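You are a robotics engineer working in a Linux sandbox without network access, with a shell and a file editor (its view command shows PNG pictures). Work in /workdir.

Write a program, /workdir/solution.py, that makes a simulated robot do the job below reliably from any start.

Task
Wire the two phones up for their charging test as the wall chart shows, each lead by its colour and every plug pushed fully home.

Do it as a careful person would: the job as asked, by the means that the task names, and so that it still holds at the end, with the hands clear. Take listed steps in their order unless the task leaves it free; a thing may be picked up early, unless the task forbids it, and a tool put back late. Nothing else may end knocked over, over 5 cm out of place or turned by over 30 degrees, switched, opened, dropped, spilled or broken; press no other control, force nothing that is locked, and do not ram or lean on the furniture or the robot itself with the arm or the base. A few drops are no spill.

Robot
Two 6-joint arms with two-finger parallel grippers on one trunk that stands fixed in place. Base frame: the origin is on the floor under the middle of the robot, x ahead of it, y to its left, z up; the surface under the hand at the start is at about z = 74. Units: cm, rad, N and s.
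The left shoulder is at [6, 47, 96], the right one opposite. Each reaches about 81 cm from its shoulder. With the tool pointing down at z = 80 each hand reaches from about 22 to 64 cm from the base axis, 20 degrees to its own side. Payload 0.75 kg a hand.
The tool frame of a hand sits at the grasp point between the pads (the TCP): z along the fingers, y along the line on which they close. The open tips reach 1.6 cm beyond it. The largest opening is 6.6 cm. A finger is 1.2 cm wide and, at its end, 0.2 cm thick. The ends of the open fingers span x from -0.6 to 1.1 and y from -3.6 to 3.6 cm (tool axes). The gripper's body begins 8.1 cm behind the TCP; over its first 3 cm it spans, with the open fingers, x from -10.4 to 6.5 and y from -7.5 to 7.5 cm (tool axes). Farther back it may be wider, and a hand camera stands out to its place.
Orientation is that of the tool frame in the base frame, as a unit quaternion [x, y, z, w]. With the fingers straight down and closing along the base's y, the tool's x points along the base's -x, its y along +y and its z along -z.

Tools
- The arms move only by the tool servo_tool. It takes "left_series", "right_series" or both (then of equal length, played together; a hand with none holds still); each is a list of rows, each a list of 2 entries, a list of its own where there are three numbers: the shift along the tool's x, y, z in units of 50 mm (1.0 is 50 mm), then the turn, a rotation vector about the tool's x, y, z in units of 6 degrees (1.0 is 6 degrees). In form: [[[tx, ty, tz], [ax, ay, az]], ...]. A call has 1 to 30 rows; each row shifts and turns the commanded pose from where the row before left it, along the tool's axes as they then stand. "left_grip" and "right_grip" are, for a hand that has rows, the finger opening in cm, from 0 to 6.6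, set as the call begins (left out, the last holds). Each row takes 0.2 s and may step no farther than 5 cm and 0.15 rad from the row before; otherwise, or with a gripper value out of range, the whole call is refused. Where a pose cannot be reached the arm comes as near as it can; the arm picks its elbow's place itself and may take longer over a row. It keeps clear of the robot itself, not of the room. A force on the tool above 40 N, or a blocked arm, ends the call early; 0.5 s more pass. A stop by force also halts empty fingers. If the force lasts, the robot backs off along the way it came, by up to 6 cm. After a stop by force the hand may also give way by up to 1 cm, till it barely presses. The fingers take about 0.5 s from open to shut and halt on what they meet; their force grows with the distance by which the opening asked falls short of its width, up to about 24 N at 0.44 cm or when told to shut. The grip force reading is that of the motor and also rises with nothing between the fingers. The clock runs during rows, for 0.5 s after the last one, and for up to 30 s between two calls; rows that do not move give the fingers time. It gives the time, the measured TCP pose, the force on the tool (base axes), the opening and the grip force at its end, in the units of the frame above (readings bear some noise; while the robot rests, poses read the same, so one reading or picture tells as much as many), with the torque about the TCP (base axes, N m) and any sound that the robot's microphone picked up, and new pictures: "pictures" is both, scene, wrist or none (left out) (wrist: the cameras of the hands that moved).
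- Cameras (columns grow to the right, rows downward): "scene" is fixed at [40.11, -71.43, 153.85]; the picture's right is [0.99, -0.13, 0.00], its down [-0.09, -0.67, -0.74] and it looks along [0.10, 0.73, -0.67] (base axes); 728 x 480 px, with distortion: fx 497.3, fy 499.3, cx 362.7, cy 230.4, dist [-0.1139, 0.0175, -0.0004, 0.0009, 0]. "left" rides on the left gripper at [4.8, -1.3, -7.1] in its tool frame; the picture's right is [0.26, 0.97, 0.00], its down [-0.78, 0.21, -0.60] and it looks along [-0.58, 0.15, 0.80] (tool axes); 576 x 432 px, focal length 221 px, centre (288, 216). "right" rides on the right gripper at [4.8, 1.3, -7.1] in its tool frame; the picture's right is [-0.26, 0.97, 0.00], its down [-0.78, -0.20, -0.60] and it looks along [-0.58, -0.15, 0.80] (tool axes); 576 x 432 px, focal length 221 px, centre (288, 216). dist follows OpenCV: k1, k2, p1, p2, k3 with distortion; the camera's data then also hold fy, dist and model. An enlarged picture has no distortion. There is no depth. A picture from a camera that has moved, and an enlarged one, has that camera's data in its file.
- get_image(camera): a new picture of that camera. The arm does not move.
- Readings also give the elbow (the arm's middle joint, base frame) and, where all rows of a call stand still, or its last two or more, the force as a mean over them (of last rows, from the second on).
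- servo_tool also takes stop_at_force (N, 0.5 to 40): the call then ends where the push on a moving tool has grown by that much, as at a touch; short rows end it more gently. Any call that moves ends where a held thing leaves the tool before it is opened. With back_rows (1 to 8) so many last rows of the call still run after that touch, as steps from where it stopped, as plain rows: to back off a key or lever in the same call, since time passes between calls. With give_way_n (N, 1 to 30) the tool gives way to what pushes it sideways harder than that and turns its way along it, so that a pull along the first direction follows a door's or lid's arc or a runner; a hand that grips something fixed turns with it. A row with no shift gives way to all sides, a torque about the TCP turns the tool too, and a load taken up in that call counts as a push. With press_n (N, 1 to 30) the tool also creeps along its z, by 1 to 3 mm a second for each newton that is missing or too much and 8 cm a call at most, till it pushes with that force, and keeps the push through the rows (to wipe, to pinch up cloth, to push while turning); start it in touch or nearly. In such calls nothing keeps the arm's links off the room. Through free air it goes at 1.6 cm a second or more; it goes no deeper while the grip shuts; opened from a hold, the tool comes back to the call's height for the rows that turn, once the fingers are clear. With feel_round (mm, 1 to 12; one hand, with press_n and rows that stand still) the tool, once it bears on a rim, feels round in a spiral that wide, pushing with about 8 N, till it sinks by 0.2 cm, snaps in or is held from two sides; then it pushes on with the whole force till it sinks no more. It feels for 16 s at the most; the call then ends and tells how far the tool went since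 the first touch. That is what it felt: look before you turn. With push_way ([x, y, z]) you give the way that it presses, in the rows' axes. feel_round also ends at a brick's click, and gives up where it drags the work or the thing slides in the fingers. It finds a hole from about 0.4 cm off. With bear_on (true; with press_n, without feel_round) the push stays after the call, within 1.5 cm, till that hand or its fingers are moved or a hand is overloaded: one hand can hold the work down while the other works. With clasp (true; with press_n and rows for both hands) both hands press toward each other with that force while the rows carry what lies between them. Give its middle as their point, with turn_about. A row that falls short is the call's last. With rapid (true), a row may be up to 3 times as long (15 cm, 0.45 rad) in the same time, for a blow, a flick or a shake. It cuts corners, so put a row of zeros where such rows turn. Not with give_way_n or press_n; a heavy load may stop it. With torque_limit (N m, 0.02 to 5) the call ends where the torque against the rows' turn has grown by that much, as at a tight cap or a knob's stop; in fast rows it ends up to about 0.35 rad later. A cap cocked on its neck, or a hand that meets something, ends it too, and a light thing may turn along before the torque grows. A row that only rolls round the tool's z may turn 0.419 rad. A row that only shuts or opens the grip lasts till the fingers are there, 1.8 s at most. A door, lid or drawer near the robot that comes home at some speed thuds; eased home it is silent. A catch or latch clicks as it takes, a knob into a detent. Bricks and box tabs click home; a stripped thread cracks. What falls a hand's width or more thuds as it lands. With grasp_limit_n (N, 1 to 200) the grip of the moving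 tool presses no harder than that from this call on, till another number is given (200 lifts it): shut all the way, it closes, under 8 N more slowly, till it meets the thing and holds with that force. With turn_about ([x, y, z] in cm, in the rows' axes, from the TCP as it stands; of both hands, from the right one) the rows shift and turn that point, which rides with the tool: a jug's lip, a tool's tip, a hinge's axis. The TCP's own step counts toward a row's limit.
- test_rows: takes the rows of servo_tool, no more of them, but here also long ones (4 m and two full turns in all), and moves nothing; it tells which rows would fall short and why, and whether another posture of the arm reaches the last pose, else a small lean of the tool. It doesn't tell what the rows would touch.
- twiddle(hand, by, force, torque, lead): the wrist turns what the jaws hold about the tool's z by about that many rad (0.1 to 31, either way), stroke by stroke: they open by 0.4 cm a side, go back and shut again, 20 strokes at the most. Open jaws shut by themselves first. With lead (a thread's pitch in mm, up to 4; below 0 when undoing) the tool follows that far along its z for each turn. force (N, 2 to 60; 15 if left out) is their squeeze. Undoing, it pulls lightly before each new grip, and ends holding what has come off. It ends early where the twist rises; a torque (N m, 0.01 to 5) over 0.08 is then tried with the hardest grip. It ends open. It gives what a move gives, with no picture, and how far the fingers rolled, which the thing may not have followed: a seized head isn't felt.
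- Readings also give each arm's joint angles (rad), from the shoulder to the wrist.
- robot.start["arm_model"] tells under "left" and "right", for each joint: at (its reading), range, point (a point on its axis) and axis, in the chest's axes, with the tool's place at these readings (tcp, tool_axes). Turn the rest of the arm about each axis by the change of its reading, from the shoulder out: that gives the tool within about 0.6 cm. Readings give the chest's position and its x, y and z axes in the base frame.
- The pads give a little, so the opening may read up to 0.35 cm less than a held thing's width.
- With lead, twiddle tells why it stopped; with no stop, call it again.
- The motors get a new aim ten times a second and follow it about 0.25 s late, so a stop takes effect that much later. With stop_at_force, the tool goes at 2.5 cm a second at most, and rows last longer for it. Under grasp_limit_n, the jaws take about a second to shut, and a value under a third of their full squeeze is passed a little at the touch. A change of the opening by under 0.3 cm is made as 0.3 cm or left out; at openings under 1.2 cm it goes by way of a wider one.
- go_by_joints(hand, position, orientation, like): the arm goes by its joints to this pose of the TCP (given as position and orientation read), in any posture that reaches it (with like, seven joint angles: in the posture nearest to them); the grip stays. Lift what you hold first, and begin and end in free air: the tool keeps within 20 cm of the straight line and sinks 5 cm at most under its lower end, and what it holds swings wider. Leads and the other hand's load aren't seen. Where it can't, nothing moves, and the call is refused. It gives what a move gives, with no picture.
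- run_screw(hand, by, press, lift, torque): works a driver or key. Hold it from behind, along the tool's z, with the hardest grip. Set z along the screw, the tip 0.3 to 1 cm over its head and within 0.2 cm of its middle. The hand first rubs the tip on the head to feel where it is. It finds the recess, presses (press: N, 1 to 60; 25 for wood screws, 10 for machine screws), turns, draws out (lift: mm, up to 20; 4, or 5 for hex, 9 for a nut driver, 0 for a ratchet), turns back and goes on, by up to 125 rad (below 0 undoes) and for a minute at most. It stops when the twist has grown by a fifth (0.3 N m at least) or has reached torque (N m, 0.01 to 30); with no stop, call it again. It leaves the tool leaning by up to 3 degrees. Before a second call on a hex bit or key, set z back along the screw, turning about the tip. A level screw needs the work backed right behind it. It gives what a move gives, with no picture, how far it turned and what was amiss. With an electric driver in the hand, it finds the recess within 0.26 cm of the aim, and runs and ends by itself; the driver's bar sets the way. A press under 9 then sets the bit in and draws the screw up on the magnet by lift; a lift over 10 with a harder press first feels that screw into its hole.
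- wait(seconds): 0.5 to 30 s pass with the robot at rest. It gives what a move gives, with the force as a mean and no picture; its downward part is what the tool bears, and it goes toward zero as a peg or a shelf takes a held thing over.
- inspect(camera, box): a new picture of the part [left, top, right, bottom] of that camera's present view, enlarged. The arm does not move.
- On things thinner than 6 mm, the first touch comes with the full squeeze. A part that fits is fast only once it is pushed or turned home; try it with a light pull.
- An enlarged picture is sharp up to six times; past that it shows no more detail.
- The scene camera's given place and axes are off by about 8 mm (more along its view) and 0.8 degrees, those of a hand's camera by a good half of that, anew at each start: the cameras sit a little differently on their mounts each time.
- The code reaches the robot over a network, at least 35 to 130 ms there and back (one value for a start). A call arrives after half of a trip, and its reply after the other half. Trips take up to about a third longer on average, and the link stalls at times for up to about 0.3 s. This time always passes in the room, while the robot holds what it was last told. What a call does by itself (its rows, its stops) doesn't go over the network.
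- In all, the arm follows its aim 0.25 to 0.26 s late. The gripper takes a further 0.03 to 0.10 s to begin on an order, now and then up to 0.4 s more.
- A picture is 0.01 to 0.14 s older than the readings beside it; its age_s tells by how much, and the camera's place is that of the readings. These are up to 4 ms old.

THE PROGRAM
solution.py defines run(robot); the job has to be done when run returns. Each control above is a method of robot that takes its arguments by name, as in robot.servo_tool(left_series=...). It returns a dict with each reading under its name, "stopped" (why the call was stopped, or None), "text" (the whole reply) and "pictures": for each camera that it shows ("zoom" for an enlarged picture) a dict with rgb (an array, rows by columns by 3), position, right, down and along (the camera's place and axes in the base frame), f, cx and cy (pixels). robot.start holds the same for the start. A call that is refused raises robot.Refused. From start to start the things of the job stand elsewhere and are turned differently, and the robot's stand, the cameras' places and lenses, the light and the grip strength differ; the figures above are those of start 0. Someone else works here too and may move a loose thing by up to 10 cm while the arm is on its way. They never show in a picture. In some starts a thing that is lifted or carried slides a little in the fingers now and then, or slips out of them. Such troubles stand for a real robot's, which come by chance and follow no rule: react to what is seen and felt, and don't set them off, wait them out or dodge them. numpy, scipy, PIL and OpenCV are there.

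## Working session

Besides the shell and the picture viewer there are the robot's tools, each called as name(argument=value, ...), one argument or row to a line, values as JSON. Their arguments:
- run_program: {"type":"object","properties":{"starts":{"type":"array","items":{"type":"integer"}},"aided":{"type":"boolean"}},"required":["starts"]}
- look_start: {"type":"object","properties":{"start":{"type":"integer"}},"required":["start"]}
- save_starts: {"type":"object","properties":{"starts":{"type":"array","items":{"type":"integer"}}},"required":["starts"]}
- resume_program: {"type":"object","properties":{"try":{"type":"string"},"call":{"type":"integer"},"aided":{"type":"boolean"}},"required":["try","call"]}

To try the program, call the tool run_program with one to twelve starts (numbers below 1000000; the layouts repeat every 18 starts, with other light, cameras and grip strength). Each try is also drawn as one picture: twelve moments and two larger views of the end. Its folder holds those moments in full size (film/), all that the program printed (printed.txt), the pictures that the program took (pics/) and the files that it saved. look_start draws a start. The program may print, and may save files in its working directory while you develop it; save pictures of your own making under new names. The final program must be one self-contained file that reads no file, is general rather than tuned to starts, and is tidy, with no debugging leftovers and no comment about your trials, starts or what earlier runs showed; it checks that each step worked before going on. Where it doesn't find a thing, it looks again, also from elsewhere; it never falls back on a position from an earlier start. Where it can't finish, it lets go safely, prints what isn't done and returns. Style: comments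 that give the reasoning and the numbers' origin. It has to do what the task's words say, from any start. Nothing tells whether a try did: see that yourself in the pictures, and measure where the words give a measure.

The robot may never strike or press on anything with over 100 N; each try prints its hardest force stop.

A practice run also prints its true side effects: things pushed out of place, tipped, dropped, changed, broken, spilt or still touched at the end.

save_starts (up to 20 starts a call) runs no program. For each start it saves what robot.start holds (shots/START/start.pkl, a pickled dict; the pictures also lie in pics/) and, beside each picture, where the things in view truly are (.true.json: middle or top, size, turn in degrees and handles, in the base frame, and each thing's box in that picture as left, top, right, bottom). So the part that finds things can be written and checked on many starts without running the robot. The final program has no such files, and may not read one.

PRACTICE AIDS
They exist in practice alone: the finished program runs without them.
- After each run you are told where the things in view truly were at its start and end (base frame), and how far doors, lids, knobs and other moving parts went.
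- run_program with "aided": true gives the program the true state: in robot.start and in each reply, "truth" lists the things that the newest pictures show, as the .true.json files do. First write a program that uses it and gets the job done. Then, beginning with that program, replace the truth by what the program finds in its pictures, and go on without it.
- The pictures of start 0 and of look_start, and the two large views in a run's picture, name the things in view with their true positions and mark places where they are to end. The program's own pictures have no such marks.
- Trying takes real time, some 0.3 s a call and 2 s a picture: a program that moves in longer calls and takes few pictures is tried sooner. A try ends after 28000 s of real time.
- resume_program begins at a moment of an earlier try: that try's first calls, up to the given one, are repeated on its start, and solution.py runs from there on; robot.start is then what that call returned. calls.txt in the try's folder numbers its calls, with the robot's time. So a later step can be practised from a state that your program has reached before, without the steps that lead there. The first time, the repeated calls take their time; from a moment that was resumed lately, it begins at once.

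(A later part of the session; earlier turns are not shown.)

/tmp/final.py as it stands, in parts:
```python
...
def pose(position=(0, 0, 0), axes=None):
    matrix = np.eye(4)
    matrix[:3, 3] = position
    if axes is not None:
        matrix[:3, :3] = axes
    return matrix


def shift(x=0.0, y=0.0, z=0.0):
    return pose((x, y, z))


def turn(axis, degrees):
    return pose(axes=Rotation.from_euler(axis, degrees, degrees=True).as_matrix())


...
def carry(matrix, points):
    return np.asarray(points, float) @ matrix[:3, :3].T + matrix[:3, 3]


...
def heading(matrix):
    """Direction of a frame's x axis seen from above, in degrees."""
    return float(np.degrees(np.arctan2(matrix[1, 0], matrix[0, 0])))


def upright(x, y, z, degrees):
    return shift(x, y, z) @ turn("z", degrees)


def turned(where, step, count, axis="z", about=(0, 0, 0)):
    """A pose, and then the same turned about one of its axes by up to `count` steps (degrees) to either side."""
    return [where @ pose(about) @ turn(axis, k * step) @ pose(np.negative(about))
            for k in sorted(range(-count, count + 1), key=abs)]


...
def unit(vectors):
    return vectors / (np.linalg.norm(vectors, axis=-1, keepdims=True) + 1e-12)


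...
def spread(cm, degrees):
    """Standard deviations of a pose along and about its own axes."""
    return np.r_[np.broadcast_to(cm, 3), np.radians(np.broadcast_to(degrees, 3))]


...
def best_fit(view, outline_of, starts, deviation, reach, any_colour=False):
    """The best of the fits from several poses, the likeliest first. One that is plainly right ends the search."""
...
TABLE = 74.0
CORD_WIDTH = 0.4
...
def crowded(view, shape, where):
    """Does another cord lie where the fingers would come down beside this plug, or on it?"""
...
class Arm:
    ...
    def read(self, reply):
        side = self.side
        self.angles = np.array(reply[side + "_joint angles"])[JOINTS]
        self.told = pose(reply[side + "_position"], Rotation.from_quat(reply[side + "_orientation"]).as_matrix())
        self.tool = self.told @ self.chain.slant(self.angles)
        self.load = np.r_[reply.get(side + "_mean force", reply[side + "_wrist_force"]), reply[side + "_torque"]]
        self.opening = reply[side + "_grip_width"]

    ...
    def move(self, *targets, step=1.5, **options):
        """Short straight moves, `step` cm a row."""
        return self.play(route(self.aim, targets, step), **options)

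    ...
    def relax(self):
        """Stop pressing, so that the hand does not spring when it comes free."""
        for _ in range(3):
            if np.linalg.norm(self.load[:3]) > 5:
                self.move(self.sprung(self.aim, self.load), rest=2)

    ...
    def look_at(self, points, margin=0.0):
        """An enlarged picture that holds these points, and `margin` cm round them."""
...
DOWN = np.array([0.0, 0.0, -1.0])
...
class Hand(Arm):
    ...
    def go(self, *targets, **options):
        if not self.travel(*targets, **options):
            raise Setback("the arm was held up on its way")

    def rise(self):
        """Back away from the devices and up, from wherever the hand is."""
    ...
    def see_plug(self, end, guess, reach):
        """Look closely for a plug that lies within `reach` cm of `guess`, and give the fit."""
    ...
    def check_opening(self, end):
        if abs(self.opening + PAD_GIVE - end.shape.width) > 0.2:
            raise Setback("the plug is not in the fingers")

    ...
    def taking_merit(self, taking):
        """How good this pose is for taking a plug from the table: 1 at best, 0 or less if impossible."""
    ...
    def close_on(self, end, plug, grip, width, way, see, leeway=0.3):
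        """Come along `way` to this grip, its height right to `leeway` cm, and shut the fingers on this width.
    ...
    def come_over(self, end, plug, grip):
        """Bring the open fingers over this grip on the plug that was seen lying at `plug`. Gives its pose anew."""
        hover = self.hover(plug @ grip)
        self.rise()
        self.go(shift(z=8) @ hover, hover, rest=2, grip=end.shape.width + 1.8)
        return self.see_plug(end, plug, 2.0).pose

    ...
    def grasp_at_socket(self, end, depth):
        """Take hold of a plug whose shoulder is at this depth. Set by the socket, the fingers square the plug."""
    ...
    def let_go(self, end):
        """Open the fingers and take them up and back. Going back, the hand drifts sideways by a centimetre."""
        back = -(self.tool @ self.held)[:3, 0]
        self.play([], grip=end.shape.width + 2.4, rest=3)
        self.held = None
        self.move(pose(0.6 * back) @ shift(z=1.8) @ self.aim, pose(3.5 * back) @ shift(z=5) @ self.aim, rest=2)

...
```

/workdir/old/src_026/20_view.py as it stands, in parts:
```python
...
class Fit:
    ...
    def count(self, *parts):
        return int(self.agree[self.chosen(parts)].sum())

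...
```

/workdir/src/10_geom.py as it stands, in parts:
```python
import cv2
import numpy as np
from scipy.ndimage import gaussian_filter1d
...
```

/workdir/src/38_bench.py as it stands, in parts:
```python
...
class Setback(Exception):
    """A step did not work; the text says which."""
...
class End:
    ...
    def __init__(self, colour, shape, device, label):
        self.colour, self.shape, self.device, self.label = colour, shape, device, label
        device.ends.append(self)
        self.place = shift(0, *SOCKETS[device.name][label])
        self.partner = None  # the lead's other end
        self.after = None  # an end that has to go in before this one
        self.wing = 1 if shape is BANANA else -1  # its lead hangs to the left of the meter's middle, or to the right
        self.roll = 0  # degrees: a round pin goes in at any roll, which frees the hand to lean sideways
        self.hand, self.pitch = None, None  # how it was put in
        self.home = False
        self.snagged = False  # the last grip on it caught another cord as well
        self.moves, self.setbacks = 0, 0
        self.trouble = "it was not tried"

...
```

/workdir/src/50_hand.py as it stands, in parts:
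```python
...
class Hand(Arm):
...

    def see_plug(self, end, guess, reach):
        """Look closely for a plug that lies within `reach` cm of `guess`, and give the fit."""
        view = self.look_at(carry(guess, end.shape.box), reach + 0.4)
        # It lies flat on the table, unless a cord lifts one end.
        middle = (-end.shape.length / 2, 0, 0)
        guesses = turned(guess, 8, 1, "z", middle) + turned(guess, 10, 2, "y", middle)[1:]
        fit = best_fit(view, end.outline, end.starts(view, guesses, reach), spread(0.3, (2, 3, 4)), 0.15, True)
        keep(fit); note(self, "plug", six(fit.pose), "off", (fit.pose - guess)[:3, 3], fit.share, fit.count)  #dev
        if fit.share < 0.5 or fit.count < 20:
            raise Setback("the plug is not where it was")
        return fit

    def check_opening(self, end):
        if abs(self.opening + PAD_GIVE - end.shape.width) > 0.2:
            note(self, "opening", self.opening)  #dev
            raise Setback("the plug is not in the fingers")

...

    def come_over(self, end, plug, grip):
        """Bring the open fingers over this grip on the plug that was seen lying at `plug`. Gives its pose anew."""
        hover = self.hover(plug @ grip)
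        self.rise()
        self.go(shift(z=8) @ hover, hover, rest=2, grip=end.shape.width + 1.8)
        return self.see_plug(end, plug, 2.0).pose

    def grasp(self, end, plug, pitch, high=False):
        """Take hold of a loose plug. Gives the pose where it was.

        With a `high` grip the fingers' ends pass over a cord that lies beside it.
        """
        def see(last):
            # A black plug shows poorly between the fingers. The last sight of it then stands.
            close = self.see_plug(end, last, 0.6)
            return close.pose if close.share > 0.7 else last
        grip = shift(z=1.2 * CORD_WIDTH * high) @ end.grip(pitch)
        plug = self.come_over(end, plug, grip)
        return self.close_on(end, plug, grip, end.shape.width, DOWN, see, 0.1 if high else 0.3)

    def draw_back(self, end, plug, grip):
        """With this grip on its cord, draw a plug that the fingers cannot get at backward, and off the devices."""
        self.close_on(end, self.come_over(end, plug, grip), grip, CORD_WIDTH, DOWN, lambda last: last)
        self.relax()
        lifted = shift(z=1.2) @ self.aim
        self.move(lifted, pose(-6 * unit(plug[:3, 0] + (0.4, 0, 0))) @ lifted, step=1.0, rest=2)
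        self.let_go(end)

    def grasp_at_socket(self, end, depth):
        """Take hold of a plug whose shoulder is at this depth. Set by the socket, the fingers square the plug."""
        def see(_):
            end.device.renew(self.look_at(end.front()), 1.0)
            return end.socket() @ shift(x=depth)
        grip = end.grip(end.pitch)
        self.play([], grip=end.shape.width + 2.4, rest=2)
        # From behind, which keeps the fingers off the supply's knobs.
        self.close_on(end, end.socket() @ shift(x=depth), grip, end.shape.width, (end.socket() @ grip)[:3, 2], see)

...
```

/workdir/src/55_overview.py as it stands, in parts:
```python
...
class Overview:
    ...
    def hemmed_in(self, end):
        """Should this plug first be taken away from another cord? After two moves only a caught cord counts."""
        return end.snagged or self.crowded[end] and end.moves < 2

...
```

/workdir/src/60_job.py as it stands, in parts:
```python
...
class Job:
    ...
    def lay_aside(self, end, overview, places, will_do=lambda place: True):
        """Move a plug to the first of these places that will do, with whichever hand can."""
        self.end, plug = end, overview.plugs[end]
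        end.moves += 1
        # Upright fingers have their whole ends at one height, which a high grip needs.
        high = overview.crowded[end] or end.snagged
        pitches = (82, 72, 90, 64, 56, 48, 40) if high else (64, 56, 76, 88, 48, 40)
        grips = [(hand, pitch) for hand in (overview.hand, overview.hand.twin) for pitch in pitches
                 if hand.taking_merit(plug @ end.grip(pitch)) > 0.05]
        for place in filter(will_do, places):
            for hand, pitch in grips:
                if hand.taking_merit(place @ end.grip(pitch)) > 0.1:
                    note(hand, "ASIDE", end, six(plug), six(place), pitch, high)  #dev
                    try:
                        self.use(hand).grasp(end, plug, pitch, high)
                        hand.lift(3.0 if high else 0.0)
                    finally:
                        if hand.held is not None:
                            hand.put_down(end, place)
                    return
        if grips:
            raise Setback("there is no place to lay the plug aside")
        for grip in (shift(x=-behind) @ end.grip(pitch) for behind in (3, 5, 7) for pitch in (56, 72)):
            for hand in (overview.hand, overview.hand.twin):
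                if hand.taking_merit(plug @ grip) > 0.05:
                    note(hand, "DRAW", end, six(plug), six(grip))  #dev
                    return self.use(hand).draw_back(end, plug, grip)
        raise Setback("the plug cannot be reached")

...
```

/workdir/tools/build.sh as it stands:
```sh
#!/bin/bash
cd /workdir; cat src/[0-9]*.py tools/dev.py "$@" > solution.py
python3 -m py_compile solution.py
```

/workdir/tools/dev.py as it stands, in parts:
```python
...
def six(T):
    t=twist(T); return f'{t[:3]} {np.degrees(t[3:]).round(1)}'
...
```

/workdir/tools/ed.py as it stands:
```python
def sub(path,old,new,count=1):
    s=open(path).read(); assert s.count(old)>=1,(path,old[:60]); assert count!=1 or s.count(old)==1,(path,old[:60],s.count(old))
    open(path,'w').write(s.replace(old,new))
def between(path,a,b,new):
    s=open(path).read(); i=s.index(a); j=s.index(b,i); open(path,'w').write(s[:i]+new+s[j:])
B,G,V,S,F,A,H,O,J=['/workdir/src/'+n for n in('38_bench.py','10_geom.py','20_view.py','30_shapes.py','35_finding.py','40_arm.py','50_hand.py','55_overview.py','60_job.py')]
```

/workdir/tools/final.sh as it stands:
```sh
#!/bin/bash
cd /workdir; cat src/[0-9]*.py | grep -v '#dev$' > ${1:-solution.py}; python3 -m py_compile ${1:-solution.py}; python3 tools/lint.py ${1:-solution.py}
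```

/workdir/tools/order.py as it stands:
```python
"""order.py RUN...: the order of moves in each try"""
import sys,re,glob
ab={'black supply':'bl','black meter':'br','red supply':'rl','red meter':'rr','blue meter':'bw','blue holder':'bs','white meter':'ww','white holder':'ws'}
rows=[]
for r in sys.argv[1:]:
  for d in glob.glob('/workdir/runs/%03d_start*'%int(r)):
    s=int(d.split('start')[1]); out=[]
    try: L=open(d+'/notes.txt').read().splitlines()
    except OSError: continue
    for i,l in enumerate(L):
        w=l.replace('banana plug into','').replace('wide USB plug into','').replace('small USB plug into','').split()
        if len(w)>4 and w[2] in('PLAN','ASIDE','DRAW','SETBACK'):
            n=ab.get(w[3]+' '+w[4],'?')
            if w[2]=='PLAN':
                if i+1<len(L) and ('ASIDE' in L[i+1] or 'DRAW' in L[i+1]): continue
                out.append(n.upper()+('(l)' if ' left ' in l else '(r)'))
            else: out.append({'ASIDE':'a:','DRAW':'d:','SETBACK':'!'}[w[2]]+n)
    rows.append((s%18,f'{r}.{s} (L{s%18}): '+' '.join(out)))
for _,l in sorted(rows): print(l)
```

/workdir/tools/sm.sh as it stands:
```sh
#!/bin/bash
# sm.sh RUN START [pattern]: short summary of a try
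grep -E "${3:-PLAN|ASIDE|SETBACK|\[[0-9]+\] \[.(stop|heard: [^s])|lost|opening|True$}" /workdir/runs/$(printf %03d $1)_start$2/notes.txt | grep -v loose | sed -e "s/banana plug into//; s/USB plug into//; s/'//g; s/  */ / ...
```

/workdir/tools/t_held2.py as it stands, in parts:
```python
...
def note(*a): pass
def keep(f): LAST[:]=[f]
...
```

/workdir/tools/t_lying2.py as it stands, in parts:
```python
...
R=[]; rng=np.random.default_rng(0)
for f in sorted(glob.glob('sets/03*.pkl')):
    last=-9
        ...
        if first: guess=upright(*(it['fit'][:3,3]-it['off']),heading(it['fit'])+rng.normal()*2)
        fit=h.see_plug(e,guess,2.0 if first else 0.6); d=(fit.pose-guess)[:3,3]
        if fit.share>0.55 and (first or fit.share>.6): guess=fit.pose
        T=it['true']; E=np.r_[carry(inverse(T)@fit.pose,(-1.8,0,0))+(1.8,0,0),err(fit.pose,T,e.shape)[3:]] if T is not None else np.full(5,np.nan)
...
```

```bash
cd /workdir && cat > /tmp/e2.py <<'E'
exec(open('/workdir/tools/ed.py').read())
between(H,'    def see_plug(self, end, guess, reach):','    def check_opening(self','''    def see_plug(self, end, guess, reach, least=0.5):
        """Look closely for a plug that lies within `reach` cm of `guess`. Gives its pose for gripping, or None.

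        `least` is the share of its outline that has to show.
        """
        view = self.look_at(carry(guess, end.shape.box), reach + 0.4)
        # It lies flat on the table, unless a cord lifts one end, or its own cord twists it up on one edge.
        middle = (-end.shape.length / 2, 0, 0)
        guess = upright(*guess[:3, 3], heading(guess))
        guesses = turned(guess, 8, 1, "z", middle) + turned(guess, 10, 2, "y", middle)[1:]
        starts = chain(end.starts(view, guesses, reach), *(end.starts(view, [rolled], reach)
                                                           for rolled in turned(guess, 22, 2, "x")[1:]
                                                           if not end.shape.round))
        fit = best_fit(view, end.outline, starts, spread(0.3, (2, 3, 4)), 0.15, True)
        keep(fit); note(self, "plug", six(fit.pose), "off", (fit.pose - guess)[:3, 3], fit.share, fit.count)  #dev
        if fit.share < least or fit.count < 20:
            return None
        # Its shadow makes a black plug seem lower and more tilted than the table lets it be.
        centre = carry(fit.pose, middle)
        lift = centre[2] - TABLE - end.shape.height / 2
        centre -= min(lift, 0) * (view.eye - centre) / (view.eye - centre)[2]
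        yaw, pitch, roll = Rotation.from_matrix(fit.pose[:3, :3]).as_euler("ZYX", degrees=True)
        most = np.degrees(max(lift, 0) / (end.shape.length / 2))
        # The pads square a flat plug that is rolled by less than its diagonal, 25 degrees, against them.
        roll = np.clip(roll, -28, 28) if abs(roll) > 8 else 0
        return upright(*centre, yaw) @ turn("y", np.clip(pitch, -most, most)) @ turn("x", roll) @ shift(x=-middle[0])

''')
between(H,'    def come_over(self, end, plug, grip):','    def grasp_at_socket(self','''    def come_over(self, end, plug, grip):
        """Bring the open fingers over this grip on the plug that was seen at `plug`. Gives its pose anew, or None."""
        hover = self.hover(plug @ grip)
        self.rise()
        self.go(shift(z=8) @ hover, hover, rest=2, grip=end.shape.width + 1.8)
        return self.see_plug(end, plug, 2.0)

    def grasp(self, end, plug, pitch, high=False):
        """Take hold of a loose plug. Gives the pose where it was.

        With a `high` grip the fingers' ends pass over a cord that lies beside it.
        """
        def see(last):
            # A black plug shows poorly between the fingers. The last sight of it then stands.
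            close = self.see_plug(end, last, 0.6, 0.7)
            return last if close is None else close
        grip = shift(z=1.2 * CORD_WIDTH * high) @ end.grip(pitch)
        end.fumbles += 1
        plug = self.come_over(end, plug, grip)
        if plug is None:
            raise Setback("the plug is not where it was")
        plug = self.close_on(end, plug, grip, end.shape.width, DOWN, see, 0.1 if high else 0.3)
        end.fumbles = 0
        return plug

    def draw_back(self, end, plug, grip):
        """With this grip on its cord, draw a plug that the fingers cannot take backward, and off the devices."""
        end.fumbles = 0
        seen = self.come_over(end, plug, grip)
        plug = plug if seen is None else upright(*seen[:3, 3], heading(seen))
        self.close_on(end, plug, grip, CORD_WIDTH, DOWN, lambda last: last)
        self.relax()
        lifted = shift(z=1.2) @ self.aim
        self.move(lifted, pose(-6 * unit(plug[:3, 0] + (0.4, 0, 0))) @ lifted, step=1.0, rest=2)
        self.let_go(end)

''')
sub(G,'import cv2\n','from itertools import chain\n\nimport cv2\n')
sub(B,'''        self.moves, self.setbacks = 0, 0
''','''        self.fumbles = 0  # grips in a row that did not take
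        self.moves, self.setbacks = 0, 0
''')
sub(O,'''        """Should this plug first be taken away from another cord? After two moves only a caught cord counts."""
        return end.snagged or self.crowded[end] and end.moves < 2''','''        """Should this plug first be moved from where it lies? After two moves only failed grips count."""
        return end.snagged or end.fumbles > 1 or self.crowded[end] and end.moves < 2''')
sub(J,'''                 if hand.taking_merit(plug @ end.grip(pitch)) > 0.05]
''','''                 if end.fumbles < 2 and hand.taking_merit(plug @ end.grip(pitch)) > 0.05]
''')
E
python3 /tmp/e2.py && grep -n "chain" src/*.py | grep -v "self.chain\|hand.chain" ; sed -i 's/fit=h.see_plug(e,guess,2.0 if first else 0.6); d=(fit.pose-guess)\[:3,3\]/P=h.see_plug(e,guess,2.0 if first else 0.6,0.5 if first else 0.7); fit=LAST[0]; fit.pose=guess if P is None else P; d=(fit.pose-guess)[:3,3]/; s/if fit.share>0.55 and (first or fit.share>.6): guess=fit.pose/guess=fit.pose/; s/sets\/03\*/sets\/034*/' tools/t_lying2.py && time timeout 560 python3 tools/t_lying2.py
```

```text
src/10_geom.py:1:from itertools import chain
src/50_hand.py:146:        starts = chain(end.starts(view, guesses, reach), *(end.starts(view, [rolled], reach)
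black bana 1 27 share [0.73 0.9 ] med [-0.14 -0.02 -0.05  0.    0.57] p90 [0.31 0.29 0.08 0.12 0.65]
black bana 0 57 share [0.77 0.91] med [-0.15 -0.06  0.05 -0.29  0.41] p90 [0.24 0.23 0.16 0.88 0.63]
blue smal 1 11 share [0.99 1.  ] med [ 0.18 -0.17 -0.06 -1.15  0.94] p90 [0.19 0.07 0.12 1.15 0.58]
blue smal 0 23 share [0.95 0.98] med [ 0.1  -0.18  0.05 -1.2   0.94] p90 [0.17 0.1  0.07 0.77 0.67]
blue wide 1 21 share [0.87 0.99] med [-0.05 -0.08  0.01 -1.3   0.93] p90 [0.19 0.14 0.15 1.11 0.95]
blue wide 0 54 share [0.73 0.98] med [-0.05 -0.06  0.06 -1.32  0.99] p90 [0.2  0.13 0.13 1.32 0.81]
red bana 1 21 share [0.93 0.97] med [-0.03  0.    0.1  -0.32  0.55] p90 [0.17 0.19 0.08 0.5  0.54]
red bana 0 43 share [0.96 1.  ] med [-0.06 -0.02  0.17  0.1   0.64] p90 [0.21 0.15 0.06 0.42 0.55]
white smal 1 27 share [0.81 1.  ] med [ 0.25  0.05  0.14 -0.83  0.98] p90 [0.09 0.13 0.26 1.1  0.58]
white smal 0 50 share [0.76 0.98] med [ 0.25 -0.01  0.08 -0.9   0.86] p90 [0.12 0.13 0.14 0.75 0.79]
white wide 1 18 share [0.95 1.  ] med [ 0.04 -0.2   0.09 -1.06  0.7 ] p90 [0.13 0.14 0.09 0.33 0.67]
white wide 0 37 share [0.92 0.98] med [ 0.04 -0.17  0.09 -0.88  0.76] p90 [0.17 0.13 0.11 0.49 0.75]
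start1003 519 False white smal 0.68 [ 0.23  0.13  0.19 -1.39  1.39] [0. 0. 0.]
start111 295 True black bana 0.98 [-0.61 -0.04 -0.05 -0.    0.62] [-0.28 -0.17  0.  ]
start318 486 True blue wide 0.87 [ 0.09 -0.18 -0.36 -9.08  1.98] [0.11 0.09 0.  ]
start318 488 False blue wide 0.69 [ 0.09 -0.18 -0.36 -9.08  1.98] [0. 0. 0.]
start318 490 False blue wide 0.65 [ 0.09 -0.18 -0.36 -9.08  1.98] [0. 0. 0.]
start318 492 False blue wide 0.65 [ 0.09 -0.17 -0.36 -9.09  0.98] [0. 0. 0.]
real	1m28.725s
user	1m25.208s
sys	0m6.:00s
```

```bash
cd /workdir && cat > /tmp/e3.py <<'E'
exec(open('/workdir/tools/ed.py').read())
sub(G,'from itertools import chain\n\n','')
between(H,'        starts = chain(end.starts','        fit = best_fit(view, end.outline, starts, spread(0.3, (2, 3, 4))','''        groups = [guesses] + [[rolled] for rolled in turned(guess, 22, 0 if end.shape.round else 2, "x")[1:]]
        starts = (start for group in groups for start in end.starts(view, group, reach))
''')
sub(H,'''        end.fumbles = 0
        seen = self.come_over''','''        seen = self.come_over''')
sub(J,'''            raise Setback("there is no place to lay the plug aside")
''','''            raise Setback("there is no place to lay the plug aside")
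        end.fumbles = 0
''')
E
python3 /tmp/e3.py && bash tools/build.sh && bash tools/final.sh /tmp/f.py; cp -r src old/src_035
```

```text
undefined set()
unused [] []
attrs never read set()
self-attrs undefined set()
long [1673, 1681]
```

run_program(
  starts=[205,1003,318,17,1,112,117,5,6,15,0,14],
  aided=true,
)

```text
start 205: the program ran to its end; ended at 764 s after 532 calls; force stops 0; side effects: none; picture: runs/035_start205/film.png
truly, at the start (base frame, cm): red lead middle [32.0, -6.8, 74.3]; red banana plug middle [43.3, -1.8, 74.5], turned -90.0 degrees; red banana plug middle [44.3, -9.8, 74.5], turned -84.0 degrees; black lead middle [30.2, 11.9, 74.3]; black banana plug middle [42.4, 14.3, 74.5], turned -98.0 degrees; black banana plug middle [41.4, 6.4, 74.5], turned -98.0 degrees; blue lead middle [25.8, -8.0, 74.3]; blue wide usb plug middle [38.1, -7.2, 74.5], turned -106.0 degrees; blue small usb plug middle [35.6, -14.7, 74.4], turned -102.0 degrees; white lead middle [30.9, -25.1, 74.2]; white wide usb plug middle [42.9, -23.6, 74.5], turned -102.0 degrees; white small usb plug middle [41.3, -31.4, 74.4], turned -102.0 degrees; charge meter middle [58.1, -4.5, 78.8], turned -87.0 degrees; bench supply middle [60.5, 14.5, 81.5], turned -92.0 degrees; phone holder middle [57.5, -29.4, 76.3], turned -92.0 degrees
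truly, at the end (base frame, cm): red lead middle [38.4, 4.7, 76.3]; red banana plug middle [49.8, 11.9, 78.0], turned -92.0 degrees; red banana plug middle [49.9, -1.9, 78.0], turned -87.0 degrees; black lead middle [38.6, 10.5, 76.0]; black banana plug middle [50.0, 17.9, 78.0], turned -92.0 degrees; black banana plug middle [49.6, 2.6, 78.0], turned -87.0 degrees; blue lead middle [39.2, -23.1, 76.0]; blue wide usb plug middle [50.2, -12.4, 78.0], turned -87.0 degrees; blue small usb plug middle [48.4, -34.6, 78.0], turned -94.0 degrees; white lead middle [38.6, -14.9, 76.0]; white wide usb plug middle [49.9, -7.7, 78.0], turned -87.0 degrees; white small usb plug middle [48.8, -23.7, 78.0], turned -92.0 degrees; phone holder middle [57.5, -29.4, 76.3], turned -92.0 degrees

start 1003: the program ran to its end; ended at 793 s after 525 calls; force stops 0; side effects: none; picture: runs/035_start1003/film.png
truly, at the start (base frame, cm): red lead middle [31.0, -2.3, 74.3]; red banana plug middle [42.2, 3.4, 74.5], turned -82.0 degrees; red banana plug middle [43.2, -4.4, 74.5], turned -80.0 degrees; black lead middle [31.0, 24.7, 74.3]; black banana plug middle [42.8, 28.7, 74.5], turned -90.0 degrees; black banana plug middle [42.8, 20.7, 74.5], turned -90.0 degrees; blue lead middle [27.5, -11.9, 74.3]; blue wide usb plug middle [38.3, -3.9, 74.5], turned -62.0 degrees; blue small usb plug middle [38.0, -12.1, 74.4], turned -68.0 degrees; white lead middle [30.3, -25.1, 74.2]; white wide usb plug middle [42.4, -25.8, 74.5], turned -113.0 degrees; white small usb plug middle [39.3, -33.2, 74.4], turned -113.0 degrees; phone holder middle [56.7, -23.3, 76.3], turned -91.0 degrees; charge meter middle [58.0, 0.5, 78.8], turned -90.0 degrees
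truly, at the end (base frame, cm): red lead middle [41.6, 11.3, 76.3]; red banana plug middle [55.6, 15.8, 78.0], turned -86.0 degrees; red banana plug middle [50.0, 3.5, 78.0], turned -90.0 degrees; black lead middle [41.4, 16.1, 76.0]; black banana plug middle [55.1, 21.8, 78.0], turned -86.0 degrees; black banana plug middle [50.0, 8.0, 78.0], turned -90.0 degrees; blue lead middle [38.5, -17.2, 76.0]; blue wide usb plug middle [49.7, -7.0, 78.0], turned -90.0 degrees; blue small usb plug middle [47.6, -28.6, 78.0], turned -92.0 degrees; white lead middle [38.0, -8.8, 76.0]; white wide usb plug middle [49.7, -2.3, 78.0], turned -90.0 degrees; white small usb plug middle [47.8, -17.7, 78.0], turned -91.0 degrees; phone holder middle [56.7, -23.3, 76.3], turned -91.0 degrees

start 318: the program ran to its end; ended at 800 s after 515 calls; force stops 0; side effects: none; picture: runs/035_start318/film.png
truly, at the start (base frame, cm): red lead middle [33.3, 0.8, 74.3]; red banana plug middle [45.8, 1.4, 74.5], turned -106.0 degrees; red banana plug middle [43.6, -6.3, 74.5], turned -106.0 degrees; black lead middle [30.2, 15.2, 74.3]; black banana plug middle [42.6, 13.4, 74.5], turned -117.0 degrees; black banana plug middle [38.9, 6.3, 74.5], turned -117.0 degrees; blue lead middle [34.3, -22.0, 74.2]; blue wide usb plug middle [43.5, -14.2, 74.5], turned -69.0 degrees; blue small usb plug middle [46.4, -21.6, 74.4], turned -69.0 degrees; white lead middle [32.0, -38.4, 74.2]; white wide usb plug middle [42.7, -32.9, 74.5], turned -82.0 degrees; white small usb plug middle [43.9, -40.8, 74.4], turned -82.0 degrees; charge meter middle [57.7, -8.6, 78.8], turned -88.0 degrees; bench supply middle [61.3, 13.0, 81.5], turned -79.0 degrees; phone holder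 middle [63.2, -33.1, 76.3], turned -85.0 degrees
truly, at the end (base frame, cm): red lead middle [39.1, 0.7, 76.0]; red banana plug middle [51.5, 8.0, 78.0], turned -79.0 degrees; red banana plug middle [49.6, -5.9, 78.0], turned -88.0 degrees; black lead middle [38.6, 5.8, 76.1]; black banana plug middle [50.3, 13.9, 78.0], turned -79.0 degrees; black banana plug middle [49.4, -1.4, 78.0], turned -88.0 degrees; blue lead middle [42.5, -29.0, 76.0]; blue wide usb plug middle [49.6, -16.4, 78.0], turned -88.0 degrees; blue small usb plug middle [54.8, -39.3, 78.0], turned -88.0 degrees; white lead middle [41.1, -21.0, 76.1]; white wide usb plug middle [49.5, -11.7, 78.0], turned -88.0 degrees; white small usb plug middle [53.8, -28.4, 78.0], turned -85.0 degrees

start 17: the program ran to its end; ended at 759 s after 525 calls; force stops 0; side effects: none; picture: runs/035_start17/film.png
truly, at the start (base frame, cm): red lead middle [34.5, 1.5, 74.3]; red banana plug middle [46.4, 5.3, 74.5], turned -91.0 degrees; red banana plug middle [46.3, -2.7, 74.5], turned -91.0 degrees; black lead middle [34.2, 27.6, 74.3]; black banana plug middle [46.7, 26.7, 74.5], turned -113.0 degrees; black banana plug middle [43.6, 19.3, 74.5], turned -113.0 degrees; blue lead middle [34.1, -8.4, 74.4]; blue wide usb plug middle [46.0, -6.1, 74.5], turned -101.0 degrees; blue small usb plug middle [44.4, -13.9, 74.4], turned -101.0 degrees; white lead middle [25.6, -13.5, 74.2]; white wide usb plug middle [37.6, -12.0, 74.5], turned -102.0 degrees; white small usb plug middle [36.0, -19.8, 74.4], turned -102.0 degrees; phone holder middle [55.9, -22.9, 76.3], turned -89.0 degrees; charge meter middle [58.0, 0.5, 78.8], turned -90.0 degrees; bench supply middle [61.8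, 18.7, 81.5], turned -89.0 degrees
truly, at the end (base frame, cm): red lead middle [39.1, 9.9, 76.0]; red banana plug middle [51.2, 15.4, 78.0], turned -89.0 degrees; red banana plug middle [50.0, 3.5, 78.0], turned -90.0 degrees; black lead middle [39.1, 14.9, 76.1]; black banana plug middle [51.1, 21.4, 78.0], turned -89.0 degrees; black banana plug middle [50.0, 8.0, 78.0], turned -90.0 degrees; blue lead middle [39.2, -15.4, 75.9]; blue wide usb plug middle [49.7, -7.0, 78.0], turned -90.0 degrees; blue small usb plug middle [47.1, -28.5, 78.0], turned -90.0 degrees; white lead middle [38.0, -10.3, 75.8]; white wide usb plug middle [49.7, -2.3, 78.0], turned -90.0 degrees; white small usb plug middle [46.9, -17.5, 78.1], turned -89.0 degrees; phone holder middle [56.0, -22.9, 76.3], turned -89.0 degrees

start 1: the program ran to its end; ended at 759 s after 534 calls; force stops 0; side effects: none; picture: runs/035_start1/film.png
truly, at the start (base frame, cm): red lead middle [31.0, 0.8, 74.3]; red banana plug middle [41.2, 8.0, 74.5], turned -73.0 degrees; red banana plug middle [43.5, 0.4, 74.5], turned -73.0 degrees; black lead middle [25.8, 20.2, 74.3]; black banana plug middle [35.0, 28.6, 74.5], turned -66.0 degrees; black banana plug middle [38.2, 21.2, 74.5], turned -66.0 degrees; blue lead middle [25.7, -2.7, 74.3]; blue wide usb plug middle [37.0, 1.7, 74.5], turned -88.0 degrees; blue small usb plug middle [37.2, -6.3, 74.4], turned -88.0 degrees; white lead middle [32.2, -18.4, 74.2]; white wide usb plug middle [42.9, -12.8, 74.5], turned -82.0 degrees; white small usb plug middle [44.1, -20.7, 74.4], turned -82.0 degrees; phone holder middle [62.2, -19.0, 76.3], turned -85.0 degrees; charge meter middle [59.7, 4.8, 78.8], turned -94.0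 degrees
truly, at the end (base frame, cm): red lead middle [40.3, 14.3, 76.1]; red banana plug middle [51.9, 20.7, 78.0], turned -83.0 degrees; red banana plug middle [51.8, 8.3, 78.0], turned -94.0 degrees; black lead middle [40.2, 19.1, 76.2]; black banana plug middle [51.2, 26.6, 78.0], turned -83.0 degrees; black banana plug middle [52.1, 12.8, 78.0], turned -94.0 degrees; blue lead middle [42.6, -14.3, 76.0]; blue wide usb plug middle [50.9, -2.2, 78.0], turned -93.0 degrees; blue small usb plug middle [53.9, -25.2, 78.0], turned -87.0 degrees; white lead middle [41.5, -5.8, 76.0]; white wide usb plug middle [51.2, 2.5, 78.0], turned -93.0 degrees; white small usb plug middle [52.8, -14.4, 78.1], turned -84.0 degrees; bench supply middle [62.1, 24.9, 81.5], turned -83.0 degrees

start 112: the program ran to its end; ended at 765 s after 511 calls; force stops 0; side effects: none; picture: runs/035_start112/film.png
truly, at the start (base frame, cm): red lead middle [32.7, 2.5, 74.3]; red banana plug middle [44.2, 7.4, 74.5], turned -86.0 degrees; red banana plug middle [44.8, -0.6, 74.5], turned -86.0 degrees; black lead middle [27.1, 24.6, 74.3]; black banana plug middle [39.6, 24.0, 74.5], turned -112.0 degrees; black banana plug middle [36.6, 16.5, 74.5], turned -112.0 degrees; blue lead middle [30.3, -2.7, 74.3]; blue wide usb plug middle [40.9, 3.3, 74.5], turned -80.0 degrees; blue small usb plug middle [42.3, -4.6, 74.4], turned -80.0 degrees; white lead middle [28.9, -18.2, 74.2]; white wide usb plug middle [40.3, -14.3, 74.5], turned -91.0 degrees; white small usb plug middle [40.3, -22.3, 74.4], turned -91.0 degrees; bench supply middle [60.8, 31.3, 81.5], turned -83.0 degrees; charge meter middle [59.8, 11.3, 78.8], turned -86.0 degrees; phone holder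 middle [64.6, -13.2, 76.3], turned -85.0 degrees
truly, at the end (base frame, cm): red lead middle [39.6, 19.7, 76.1]; red banana plug middle [50.6, 27.1, 78.0], turned -84.0 degrees; red banana plug middle [51.6, 13.8, 78.0], turned -86.0 degrees; black lead middle [39.3, 24.7, 76.0]; black banana plug middle [49.9, 33.1, 78.0], turned -83.0 degrees; black banana plug middle [51.3, 18.3, 78.0], turned -86.0 degrees; blue lead middle [44.2, -9.2, 76.0]; blue wide usb plug middle [52.0, 3.3, 78.0], turned -86.0 degrees; blue small usb plug middle [56.2, -19.4, 78.0], turned -87.0 degrees; white lead middle [42.8, -1.7, 76.1]; white wide usb plug middle [51.6, 8.0, 78.0], turned -86.0 degrees; bench supply middle [60.8, 31.3, 81.5], turned -83.0 degrees

start 117: the program ran to its end; ended at 736 s after 508 calls; force stops 0; side effects: none; picture: runs/035_start117/film.png
truly, at the start (base frame, cm): red lead middle [34.3, 10.0, 74.3]; red banana plug middle [46.5, 12.7, 74.5], turned -96.0 degrees; red banana plug middle [45.7, 4.7, 74.5], turned -96.0 degrees; black lead middle [25.3, 27.8, 74.3]; black banana plug middle [36.1, 34.1, 74.5], turned -78.0 degrees; black banana plug middle [37.7, 26.3, 74.5], turned -78.0 degrees; blue lead middle [27.2, -0.2, 74.2]; blue wide usb plug middle [39.1, 2.3, 74.5], turned -98.0 degrees; blue small usb plug middle [38.0, -5.6, 74.4], turned -98.0 degrees; white lead middle [28.0, -18.9, 74.2]; white wide usb plug middle [38.7, -13.4, 74.5], turned -82.0 degrees; white small usb plug middle [39.9, -21.4, 74.4], turned -82.0 degrees; charge meter middle [59.3, 11.1, 78.8], turned -89.0 degrees; bench supply middle [66.7, 31.6, 81.5], turned -79.0 degrees
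truly, at the end (base frame, cm): red lead middle [44.5, 19.5, 79.2]; red banana plug middle [56.9, 26.6, 78.0], turned -79.0 degrees; red banana plug middle [51.2, 13.9, 78.0], turned -89.0 degrees; black lead middle [42.2, 26.3, 76.1]; black banana plug middle [55.7, 32.5, 78.0], turned -79.0 degrees; black banana plug middle [51.1, 18.4, 78.0], turned -89.0 degrees; blue lead middle [43.7, -8.8, 76.0]; blue wide usb plug middle [51.0, 3.4, 78.0], turned -87.0 degrees; blue small usb plug middle [56.1, -19.2, 78.0], turned -94.0 degrees; white lead middle [43.4, -1.5, 76.2]; white wide usb plug middle [51.0, 8.1, 78.0], turned -88.0 degrees

start 5: the program ran to its end; ended at 740 s after 491 calls; force stops 0; side effects: none; picture: runs/035_start5/film.png
truly, at the start (base frame, cm): red lead middle [28.8, 14.0, 74.3]; red banana plug middle [39.1, 21.0, 74.5], turned -75.0 degrees; red banana plug middle [41.2, 13.3, 74.5], turned -75.0 degrees; black lead middle [33.6, 30.5, 74.3]; black banana plug middle [44.6, 36.4, 74.5], turned -80.0 degrees; black banana plug middle [46.0, 28.6, 74.5], turned -80.0 degrees; blue lead middle [32.0, -8.5, 74.2]; blue wide usb plug middle [41.5, -1.0, 74.5], turned -71.0 degrees; blue small usb plug middle [44.1, -8.4, 74.4], turned -73.0 degrees; white lead middle [30.0, -14.2, 74.4]; white wide usb plug middle [41.9, -13.3, 74.5], turned -102.0 degrees; white small usb plug middle [40.4, -20.3, 74.4], turned -102.0 degrees; phone holder middle [58.1, -13.3, 76.3], turned -91.0 degrees; charge meter middle [58.0, 10.5, 78.8], turned -90.0 degrees; bench supply middle [66.0, 31.8, 81.5], turned -72.0 degrees
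truly, at the end (base frame, cm): red lead middle [42.5, 20.6, 76.0]; red banana plug middle [56.9, 25.7, 78.0], turned -72.0 degrees; red banana plug middle [50.0, 13.5, 78.0], turned -90.0 degrees; black lead middle [41.4, 25.1, 76.1]; black banana plug middle [55.0, 31.4, 78.0], turned -72.0 degrees; black banana plug middle [50.0, 18.0, 78.0], turned -90.0 degrees; blue lead middle [39.3, -7.6, 76.0]; blue wide usb plug middle [49.7, 3.0, 78.0], turned -90.0 degrees; blue small usb plug middle [49.2, -18.7, 78.0], turned -91.0 degrees; white lead middle [38.6, 0.5, 76.1]; white wide usb plug middle [49.6, 7.6, 78.0], turned -87.0 degrees; white small usb plug middle [49.3, -7.7, 78.0], turned -91.0 degrees; bench supply middle [66.0, 31.8, 81.5], turned -72.0 degrees

start 6: the program ran to its end; ended at 814 s after 541 calls; force stops 0; side effects: none; picture: runs/035_start6/film.png
truly, at the start (base frame, cm): red lead middle [31.5, -3.6, 74.3]; red banana plug middle [41.5, 5.6, 74.5], turned -62.0 degrees; red banana plug middle [42.5, -2.0, 74.6], turned -56.0 degrees; black lead middle [36.0, 22.8, 74.3]; black banana plug middle [46.5, 29.5, 74.5], turned -76.0 degrees; black banana plug middle [48.4, 21.7, 74.5], turned -76.0 degrees; blue lead middle [31.6, -8.0, 74.3]; blue wide usb plug middle [44.6, -8.5, 74.5], turned -105.0 degrees; blue small usb plug middle [40.2, -14.7, 74.4], turned -105.0 degrees; white lead middle [28.6, -32.8, 74.2]; white wide usb plug middle [37.7, -24.8, 74.5], turned -68.0 degrees; white small usb plug middle [40.7, -32.3, 74.4], turned -68.0 degrees; charge meter middle [58.0, 0.5, 78.8], turned -90.0 degrees; bench supply middle [67.1, 19.1, 81.5], turned -93.0 degrees; phone holder middle [57.7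, -25.0, 76.3], turned -90.0 degrees
truly, at the end (base frame, cm): red lead middle [44.2, 6.4, 76.2]; red banana plug middle [56.4, 16.7, 78.0], turned -93.0 degrees; red banana plug middle [50.1, 3.6, 78.0], turned -90.0 degrees; black lead middle [42.5, 17.4, 76.0]; black banana plug middle [56.7, 22.7, 78.0], turned -93.0 degrees; black banana plug middle [50.1, 8.1, 78.0], turned -91.0 degrees; blue lead middle [42.3, -14.5, 76.8]; blue wide usb plug middle [49.7, -6.9, 78.0], turned -91.0 degrees; blue small usb plug middle [48.7, -30.4, 78.0], turned -93.0 degrees; white lead middle [38.7, -9.8, 76.1]; white wide usb plug middle [49.7, -2.2, 78.0], turned -90.0 degrees; white small usb plug middle [48.8, -19.5, 78.1], turned -90.0 degrees; phone holder middle [57.7, -25.0, 76.3], turned -90.0 degrees

start 15: the program ran to its end; ended at 911 s after 628 calls; force stops 0; side effects: none; picture: runs/035_start15/film.png
truly, at the start (base frame, cm): red lead middle [33.8, -12.0, 74.3]; red banana plug middle [42.3, -2.9, 74.5], turned -62.0 degrees; red banana plug middle [46.1, -9.9, 74.5], turned -62.0 degrees; black lead middle [33.0, 3.5, 74.3]; black banana plug middle [41.7, 12.4, 74.5], turned -63.0 degrees; black banana plug middle [45.4, 5.3, 74.5], turned -63.0 degrees; blue lead middle [28.7, -24.7, 74.2]; blue wide usb plug middle [38.7, -18.0, 74.5], turned -76.0 degrees; blue small usb plug middle [40.7, -25.8, 74.4], turned -76.0 degrees; white lead middle [26.2, -43.9, 74.2]; white wide usb plug middle [33.4, -34.2, 74.5], turned -56.0 degrees; white small usb plug middle [37.9, -40.8, 74.4], turned -56.0 degrees; charge meter middle [58.0, -9.5, 78.8], turned -90.0 degrees; phone holder middle [57.4, -32.8, 76.3], turned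 -92.0 degrees
truly, at the end (base frame, cm): red lead middle [42.7, 2.3, 76.1]; red banana plug middle [57.3, 6.5, 78.0], turned -92.0 degrees; red banana plug middle [50.0, -6.5, 78.0], turned -90.0 degrees; black lead middle [43.0, 7.5, 76.0]; black banana plug middle [57.5, 12.5, 78.0], turned -92.0 degrees; black banana plug middle [50.0, -2.0, 78.0], turned -90.0 degrees; blue lead middle [38.7, -27.0, 76.0]; blue wide usb plug middle [49.7, -17.0, 78.0], turned -89.0 degrees; blue small usb plug middle [48.2, -37.9, 78.0], turned -94.0 degrees; white lead middle [38.3, -18.6, 76.0]; white wide usb plug middle [49.7, -12.3, 78.0], turned -90.0 degrees; white small usb plug middle [48.6, -27.0, 78.0], turned -92.0 degrees; phone holder middle [57.4, -32.8, 76.3], turned -92.0 degrees

start 0: the program ran to its end; ended at 799 s after 532 calls; force stops 0; side effects: none; picture: runs/035_start0/film.png
truly, at the start (base frame, cm): red lead middle [30.4, 6.1, 74.3]; red banana plug middle [41.2, 12.4, 74.5], turned -79.0 degrees; red banana plug middle [42.8, 4.6, 74.5], turned -79.0 degrees; black lead middle [30.4, 30.5, 74.3]; black banana plug middle [42.8, 31.3, 74.5], turned -105.0 degrees; black banana plug middle [40.7, 23.6, 74.5], turned -105.0 degrees; blue lead middle [27.3, -7.2, 74.2]; blue wide usb plug middle [38.7, -3.1, 74.5], turned -90.0 degrees; blue small usb plug middle [38.8, -11.1, 74.4], turned -90.0 degrees; white lead middle [34.9, -19.7, 74.2]; white wide usb plug middle [46.7, -22.2, 74.5], turned -121.0 degrees; white small usb plug middle [42.6, -29.1, 74.4], turned -121.0 degrees; charge meter middle [58.0, 5.5, 78.8], turned -90.0 degrees; bench supply middle [60.4, 25.3, 81.5], turned -92.0 degrees; phone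 holder middle [61.3, -17.6, 76.3], turned -89.0 degrees
truly, at the end (base frame, cm): red lead middle [38.4, 15.6, 76.1]; red banana plug middle [49.7, 22.7, 78.0], turned -92.0 degrees; red banana plug middle [50.0, 8.5, 78.0], turned -90.0 degrees; black lead middle [38.7, 21.2, 76.0]; black banana plug middle [49.9, 28.7, 78.0], turned -92.0 degrees; black banana plug middle [50.0, 13.0, 78.0], turned -90.0 degrees; blue lead middle [40.9, -13.3, 76.0]; blue wide usb plug middle [49.7, -2.0, 78.0], turned -89.0 degrees; blue small usb plug middle [52.5, -23.3, 78.0], turned -90.0 degrees; white lead middle [40.1, -5.3, 76.1]; white wide usb plug middle [49.6, 2.6, 78.0], turned -87.0 degrees; white small usb plug middle [52.3, -12.3, 78.0], turned -88.0 degrees; bench supply middle [60.4, 25.3, 81.5], turned -92.0 degrees

start 14: the program ran to its end; ended at 839 s after 576 calls; force stops 0; side effects: none; picture: runs/035_start14/film.png
truly, at the start (base frame, cm): red lead middle [37.8, 15.5, 74.3]; red banana plug middle [49.5, 19.8, 74.5], turned -88.0 degrees; red banana plug middle [49.7, 11.8, 74.5], turned -88.0 degrees; black lead middle [28.7, 23.4, 74.2]; black banana plug middle [41.2, 24.3, 74.5], turned -104.0 degrees; black banana plug middle [39.0, 16.7, 74.6], turned -103.0 degrees; blue lead middle [32.1, 2.6, 74.2]; blue wide usb plug middle [43.5, 6.5, 74.5], turned -90.0 degrees; blue small usb plug middle [43.5, -1.5, 74.4], turned -90.0 degrees; white lead middle [34.5, -13.7, 74.2]; white wide usb plug middle [46.2, -10.8, 74.5], turned -95.0 degrees; white small usb plug middle [45.5, -18.8, 74.4], turned -95.0 degrees; charge meter middle [62.7, 11.8, 78.8], turned -86.0 degrees; phone holder middle [61.2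, -13.9, 76.3], turned -91.0 degrees; bench supply middle [67.5, 30.3, 81.5], turned -91.0 degrees
truly, at the end (base frame, cm): red lead middle [44.3, 21.3, 76.0]; red banana plug middle [56.9, 27.5, 78.0], turned -91.0 degrees; red banana plug middle [54.4, 14.1, 78.0], turned -86.0 degrees; black lead middle [44.4, 27.3, 76.1]; black banana plug middle [57.0, 33.5, 78.0], turned -91.0 degrees; black banana plug middle [54.1, 18.6, 78.0], turned -86.0 degrees; blue lead middle [43.6, -7.3, 76.0]; blue wide usb plug middle [54.9, 3.7, 78.0], turned -86.0 degrees; blue small usb plug middle [52.2, -19.3, 78.0], turned -91.0 degrees; white lead middle [42.8, 1.0, 76.0]; white wide usb plug middle [54.5, 8.3, 78.0], turned -84.0 degrees; white small usb plug middle [52.3, -8.3, 78.0], turned -90.0 degrees
```

```bash
cd /workdir && python3 tools/order.py 35; for d in runs/035_*; do s=${d##*start}; echo "== $s: $(grep -c . $d/printed.txt) printed; $(grep -h 'Not done' $d/printed.txt)"; bash tools/sm.sh 35 $s 'SETBACK|MISS|stop|pop|lost|opening|RESYNC|thud|reach'; done; cat tools/seat.py | head -30
```

```text
35.0 (L0): BW(r) a:bl BL(l) a:br RL(l) RR(l) BR(l) WW(r) a:ws BS(r) WS(r)
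35.1 (L1): a:bw RL(l) RR(l) BR(l) BL(l) BW(l) a:ww WW(l) a:ws BS(r) WS(r)
35.112 (L4): a:bw BL(l) BR(l) RL(l) RR(l) BW(l) a:ww WW(l) BS(r) WS(r)
35.5 (L5): BW(r) a:ww WW(l) RR(l) RL(l) BR(l) BL(l) a:ws BS(r) WS(r)
35.6 (L6): BW(r) RL(l) BR(l) RR(r) BL(l) a:bs WW(r) a:ws BS(r) !bs a:ws BS(r) WS(r)
35.205 (L7): a:bw BL(l) RL(l) RR(l) BR(l) BW(r) a:ww WW(r) a:ws BS(r) WS(r)
35.117 (L9): RL(l) RR(l) BL(l) BW(l) BR(l) a:ww WW(l) BS(r) WS(r)
35.318 (L12): RR(r) BL(l) BR(l) d:rl RL(l) BW(r) WW(r) a:ws BS(r) !bs BS(r) WS(r)
35.1003 (L13): a:bw BR(l) BL(l) a:bw RL(l) RR(l) BW(r) WW(r) a:ws BS(r) WS(r)
35.14 (L14): BW(l) a:ww WW(l) BL(l) a:br RR(l) a:br RL(l) BR(l) a:ws BS(r) WS(r)
35.15 (L15): BW(r) BL(l) a:br a:rl RR(r) a:br a:rl RL(l) BR(l) a:ww WW(r) a:ws BS(r) WS(r)
35.17 (L17): RL(l) RR(l) BR(l) BL(l) a:ww a:ww BW(r) WW(r) a:ws BS(r) WS(r)
== 0: 0 printed; 
== 1: 0 printed; 
== 1003: 0 printed; 
== 112: 0 printed; 
== 117: 0 printed; 
== 14: 0 printed; 
== 15: 0 printed; 
84 R MISS the plug does not go in
== 17: 0 printed; 
== 205: 0 printed; 
== 318: 0 printed; 
389 - socket lost 0.53 31
393 L SETBACK blue small holder blue phone the device is not where it was
== 5: 0 printed; 
== 6: 0 printed; 
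 [402] [heard: thud, stopped in row 13 (right hand): the held thing left the tool; the commanded pose is now the measured one]
404 L SETBACK blue small holder blue phone the arm was held up on its way
"""seat.py RUN.START... : how each plug sits in its socket (truth), whenever that changes"""
import sys; sys.path.insert(0,'/workdir/tools'); from lg import *
FR={'meter':7,'supply':9.55,'holder':7.6}
SO={'supply':{'black':3,'red':-3},'meter':{'black':7.6,'red':3.04,'white':-2.85,'blue':-7.6},'holder':{'white':5.5,'blue':-5.5}}
BACK={'banana':1.05,'wide':1.35,'small':1.3}
def seats(T,dev):
    for t in T:
        for k in FR:
            if k in t['name']: dev[k]=t
    for t in T:
        if 'plug' not in t['name']: continue
        col,sh=t['name'].split()[:2]
        for k,d in dev.items():
            if col in SO[k]:
                h=np.radians(d['yaw']+90); v=np.array(t['centre'][:2])-d['centre'][:2]
                x=v@[np.cos(h),np.sin(h)]+FR[k]+BACK[sh]; y=v@[-np.sin(h),np.cos(h)]-SO[k][col]
                if abs(x)<0.9 and abs(y)<.9 and t['centre'][2]>77: yield (col,k),(round(float(x),2),int(t['yaw']-d['yaw']),t['tilt']-90)
if __name__=='__main__':
  for run in sys.argv[1:]:
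    L=load(rundir(run)); dev={}; H={}; print('==',run)
    for n,name,kw,d in L:
        for l in d.get('text','').split('\n'):
            if l.startswith('heard'): H.setdefault(('heard',''),[]).append((n,l[7:11]))
        if d.get('pictures'):
          for key,v in seats(d.get('truth') or [],dev):
            h=H.setdefault(key,[])
            if v[0]>-0.3 and not h or h and (abs(v[0]-h[-1][1])>.08 or abs(v[1]-h[-1][2])>1 or abs(v[2]-h[-1][3])>1): h.append((n,*v))
    for key,h in H.items(): print(*key,' '.join(str(x).replace(' ','').replace("'",'') for x in h))
```

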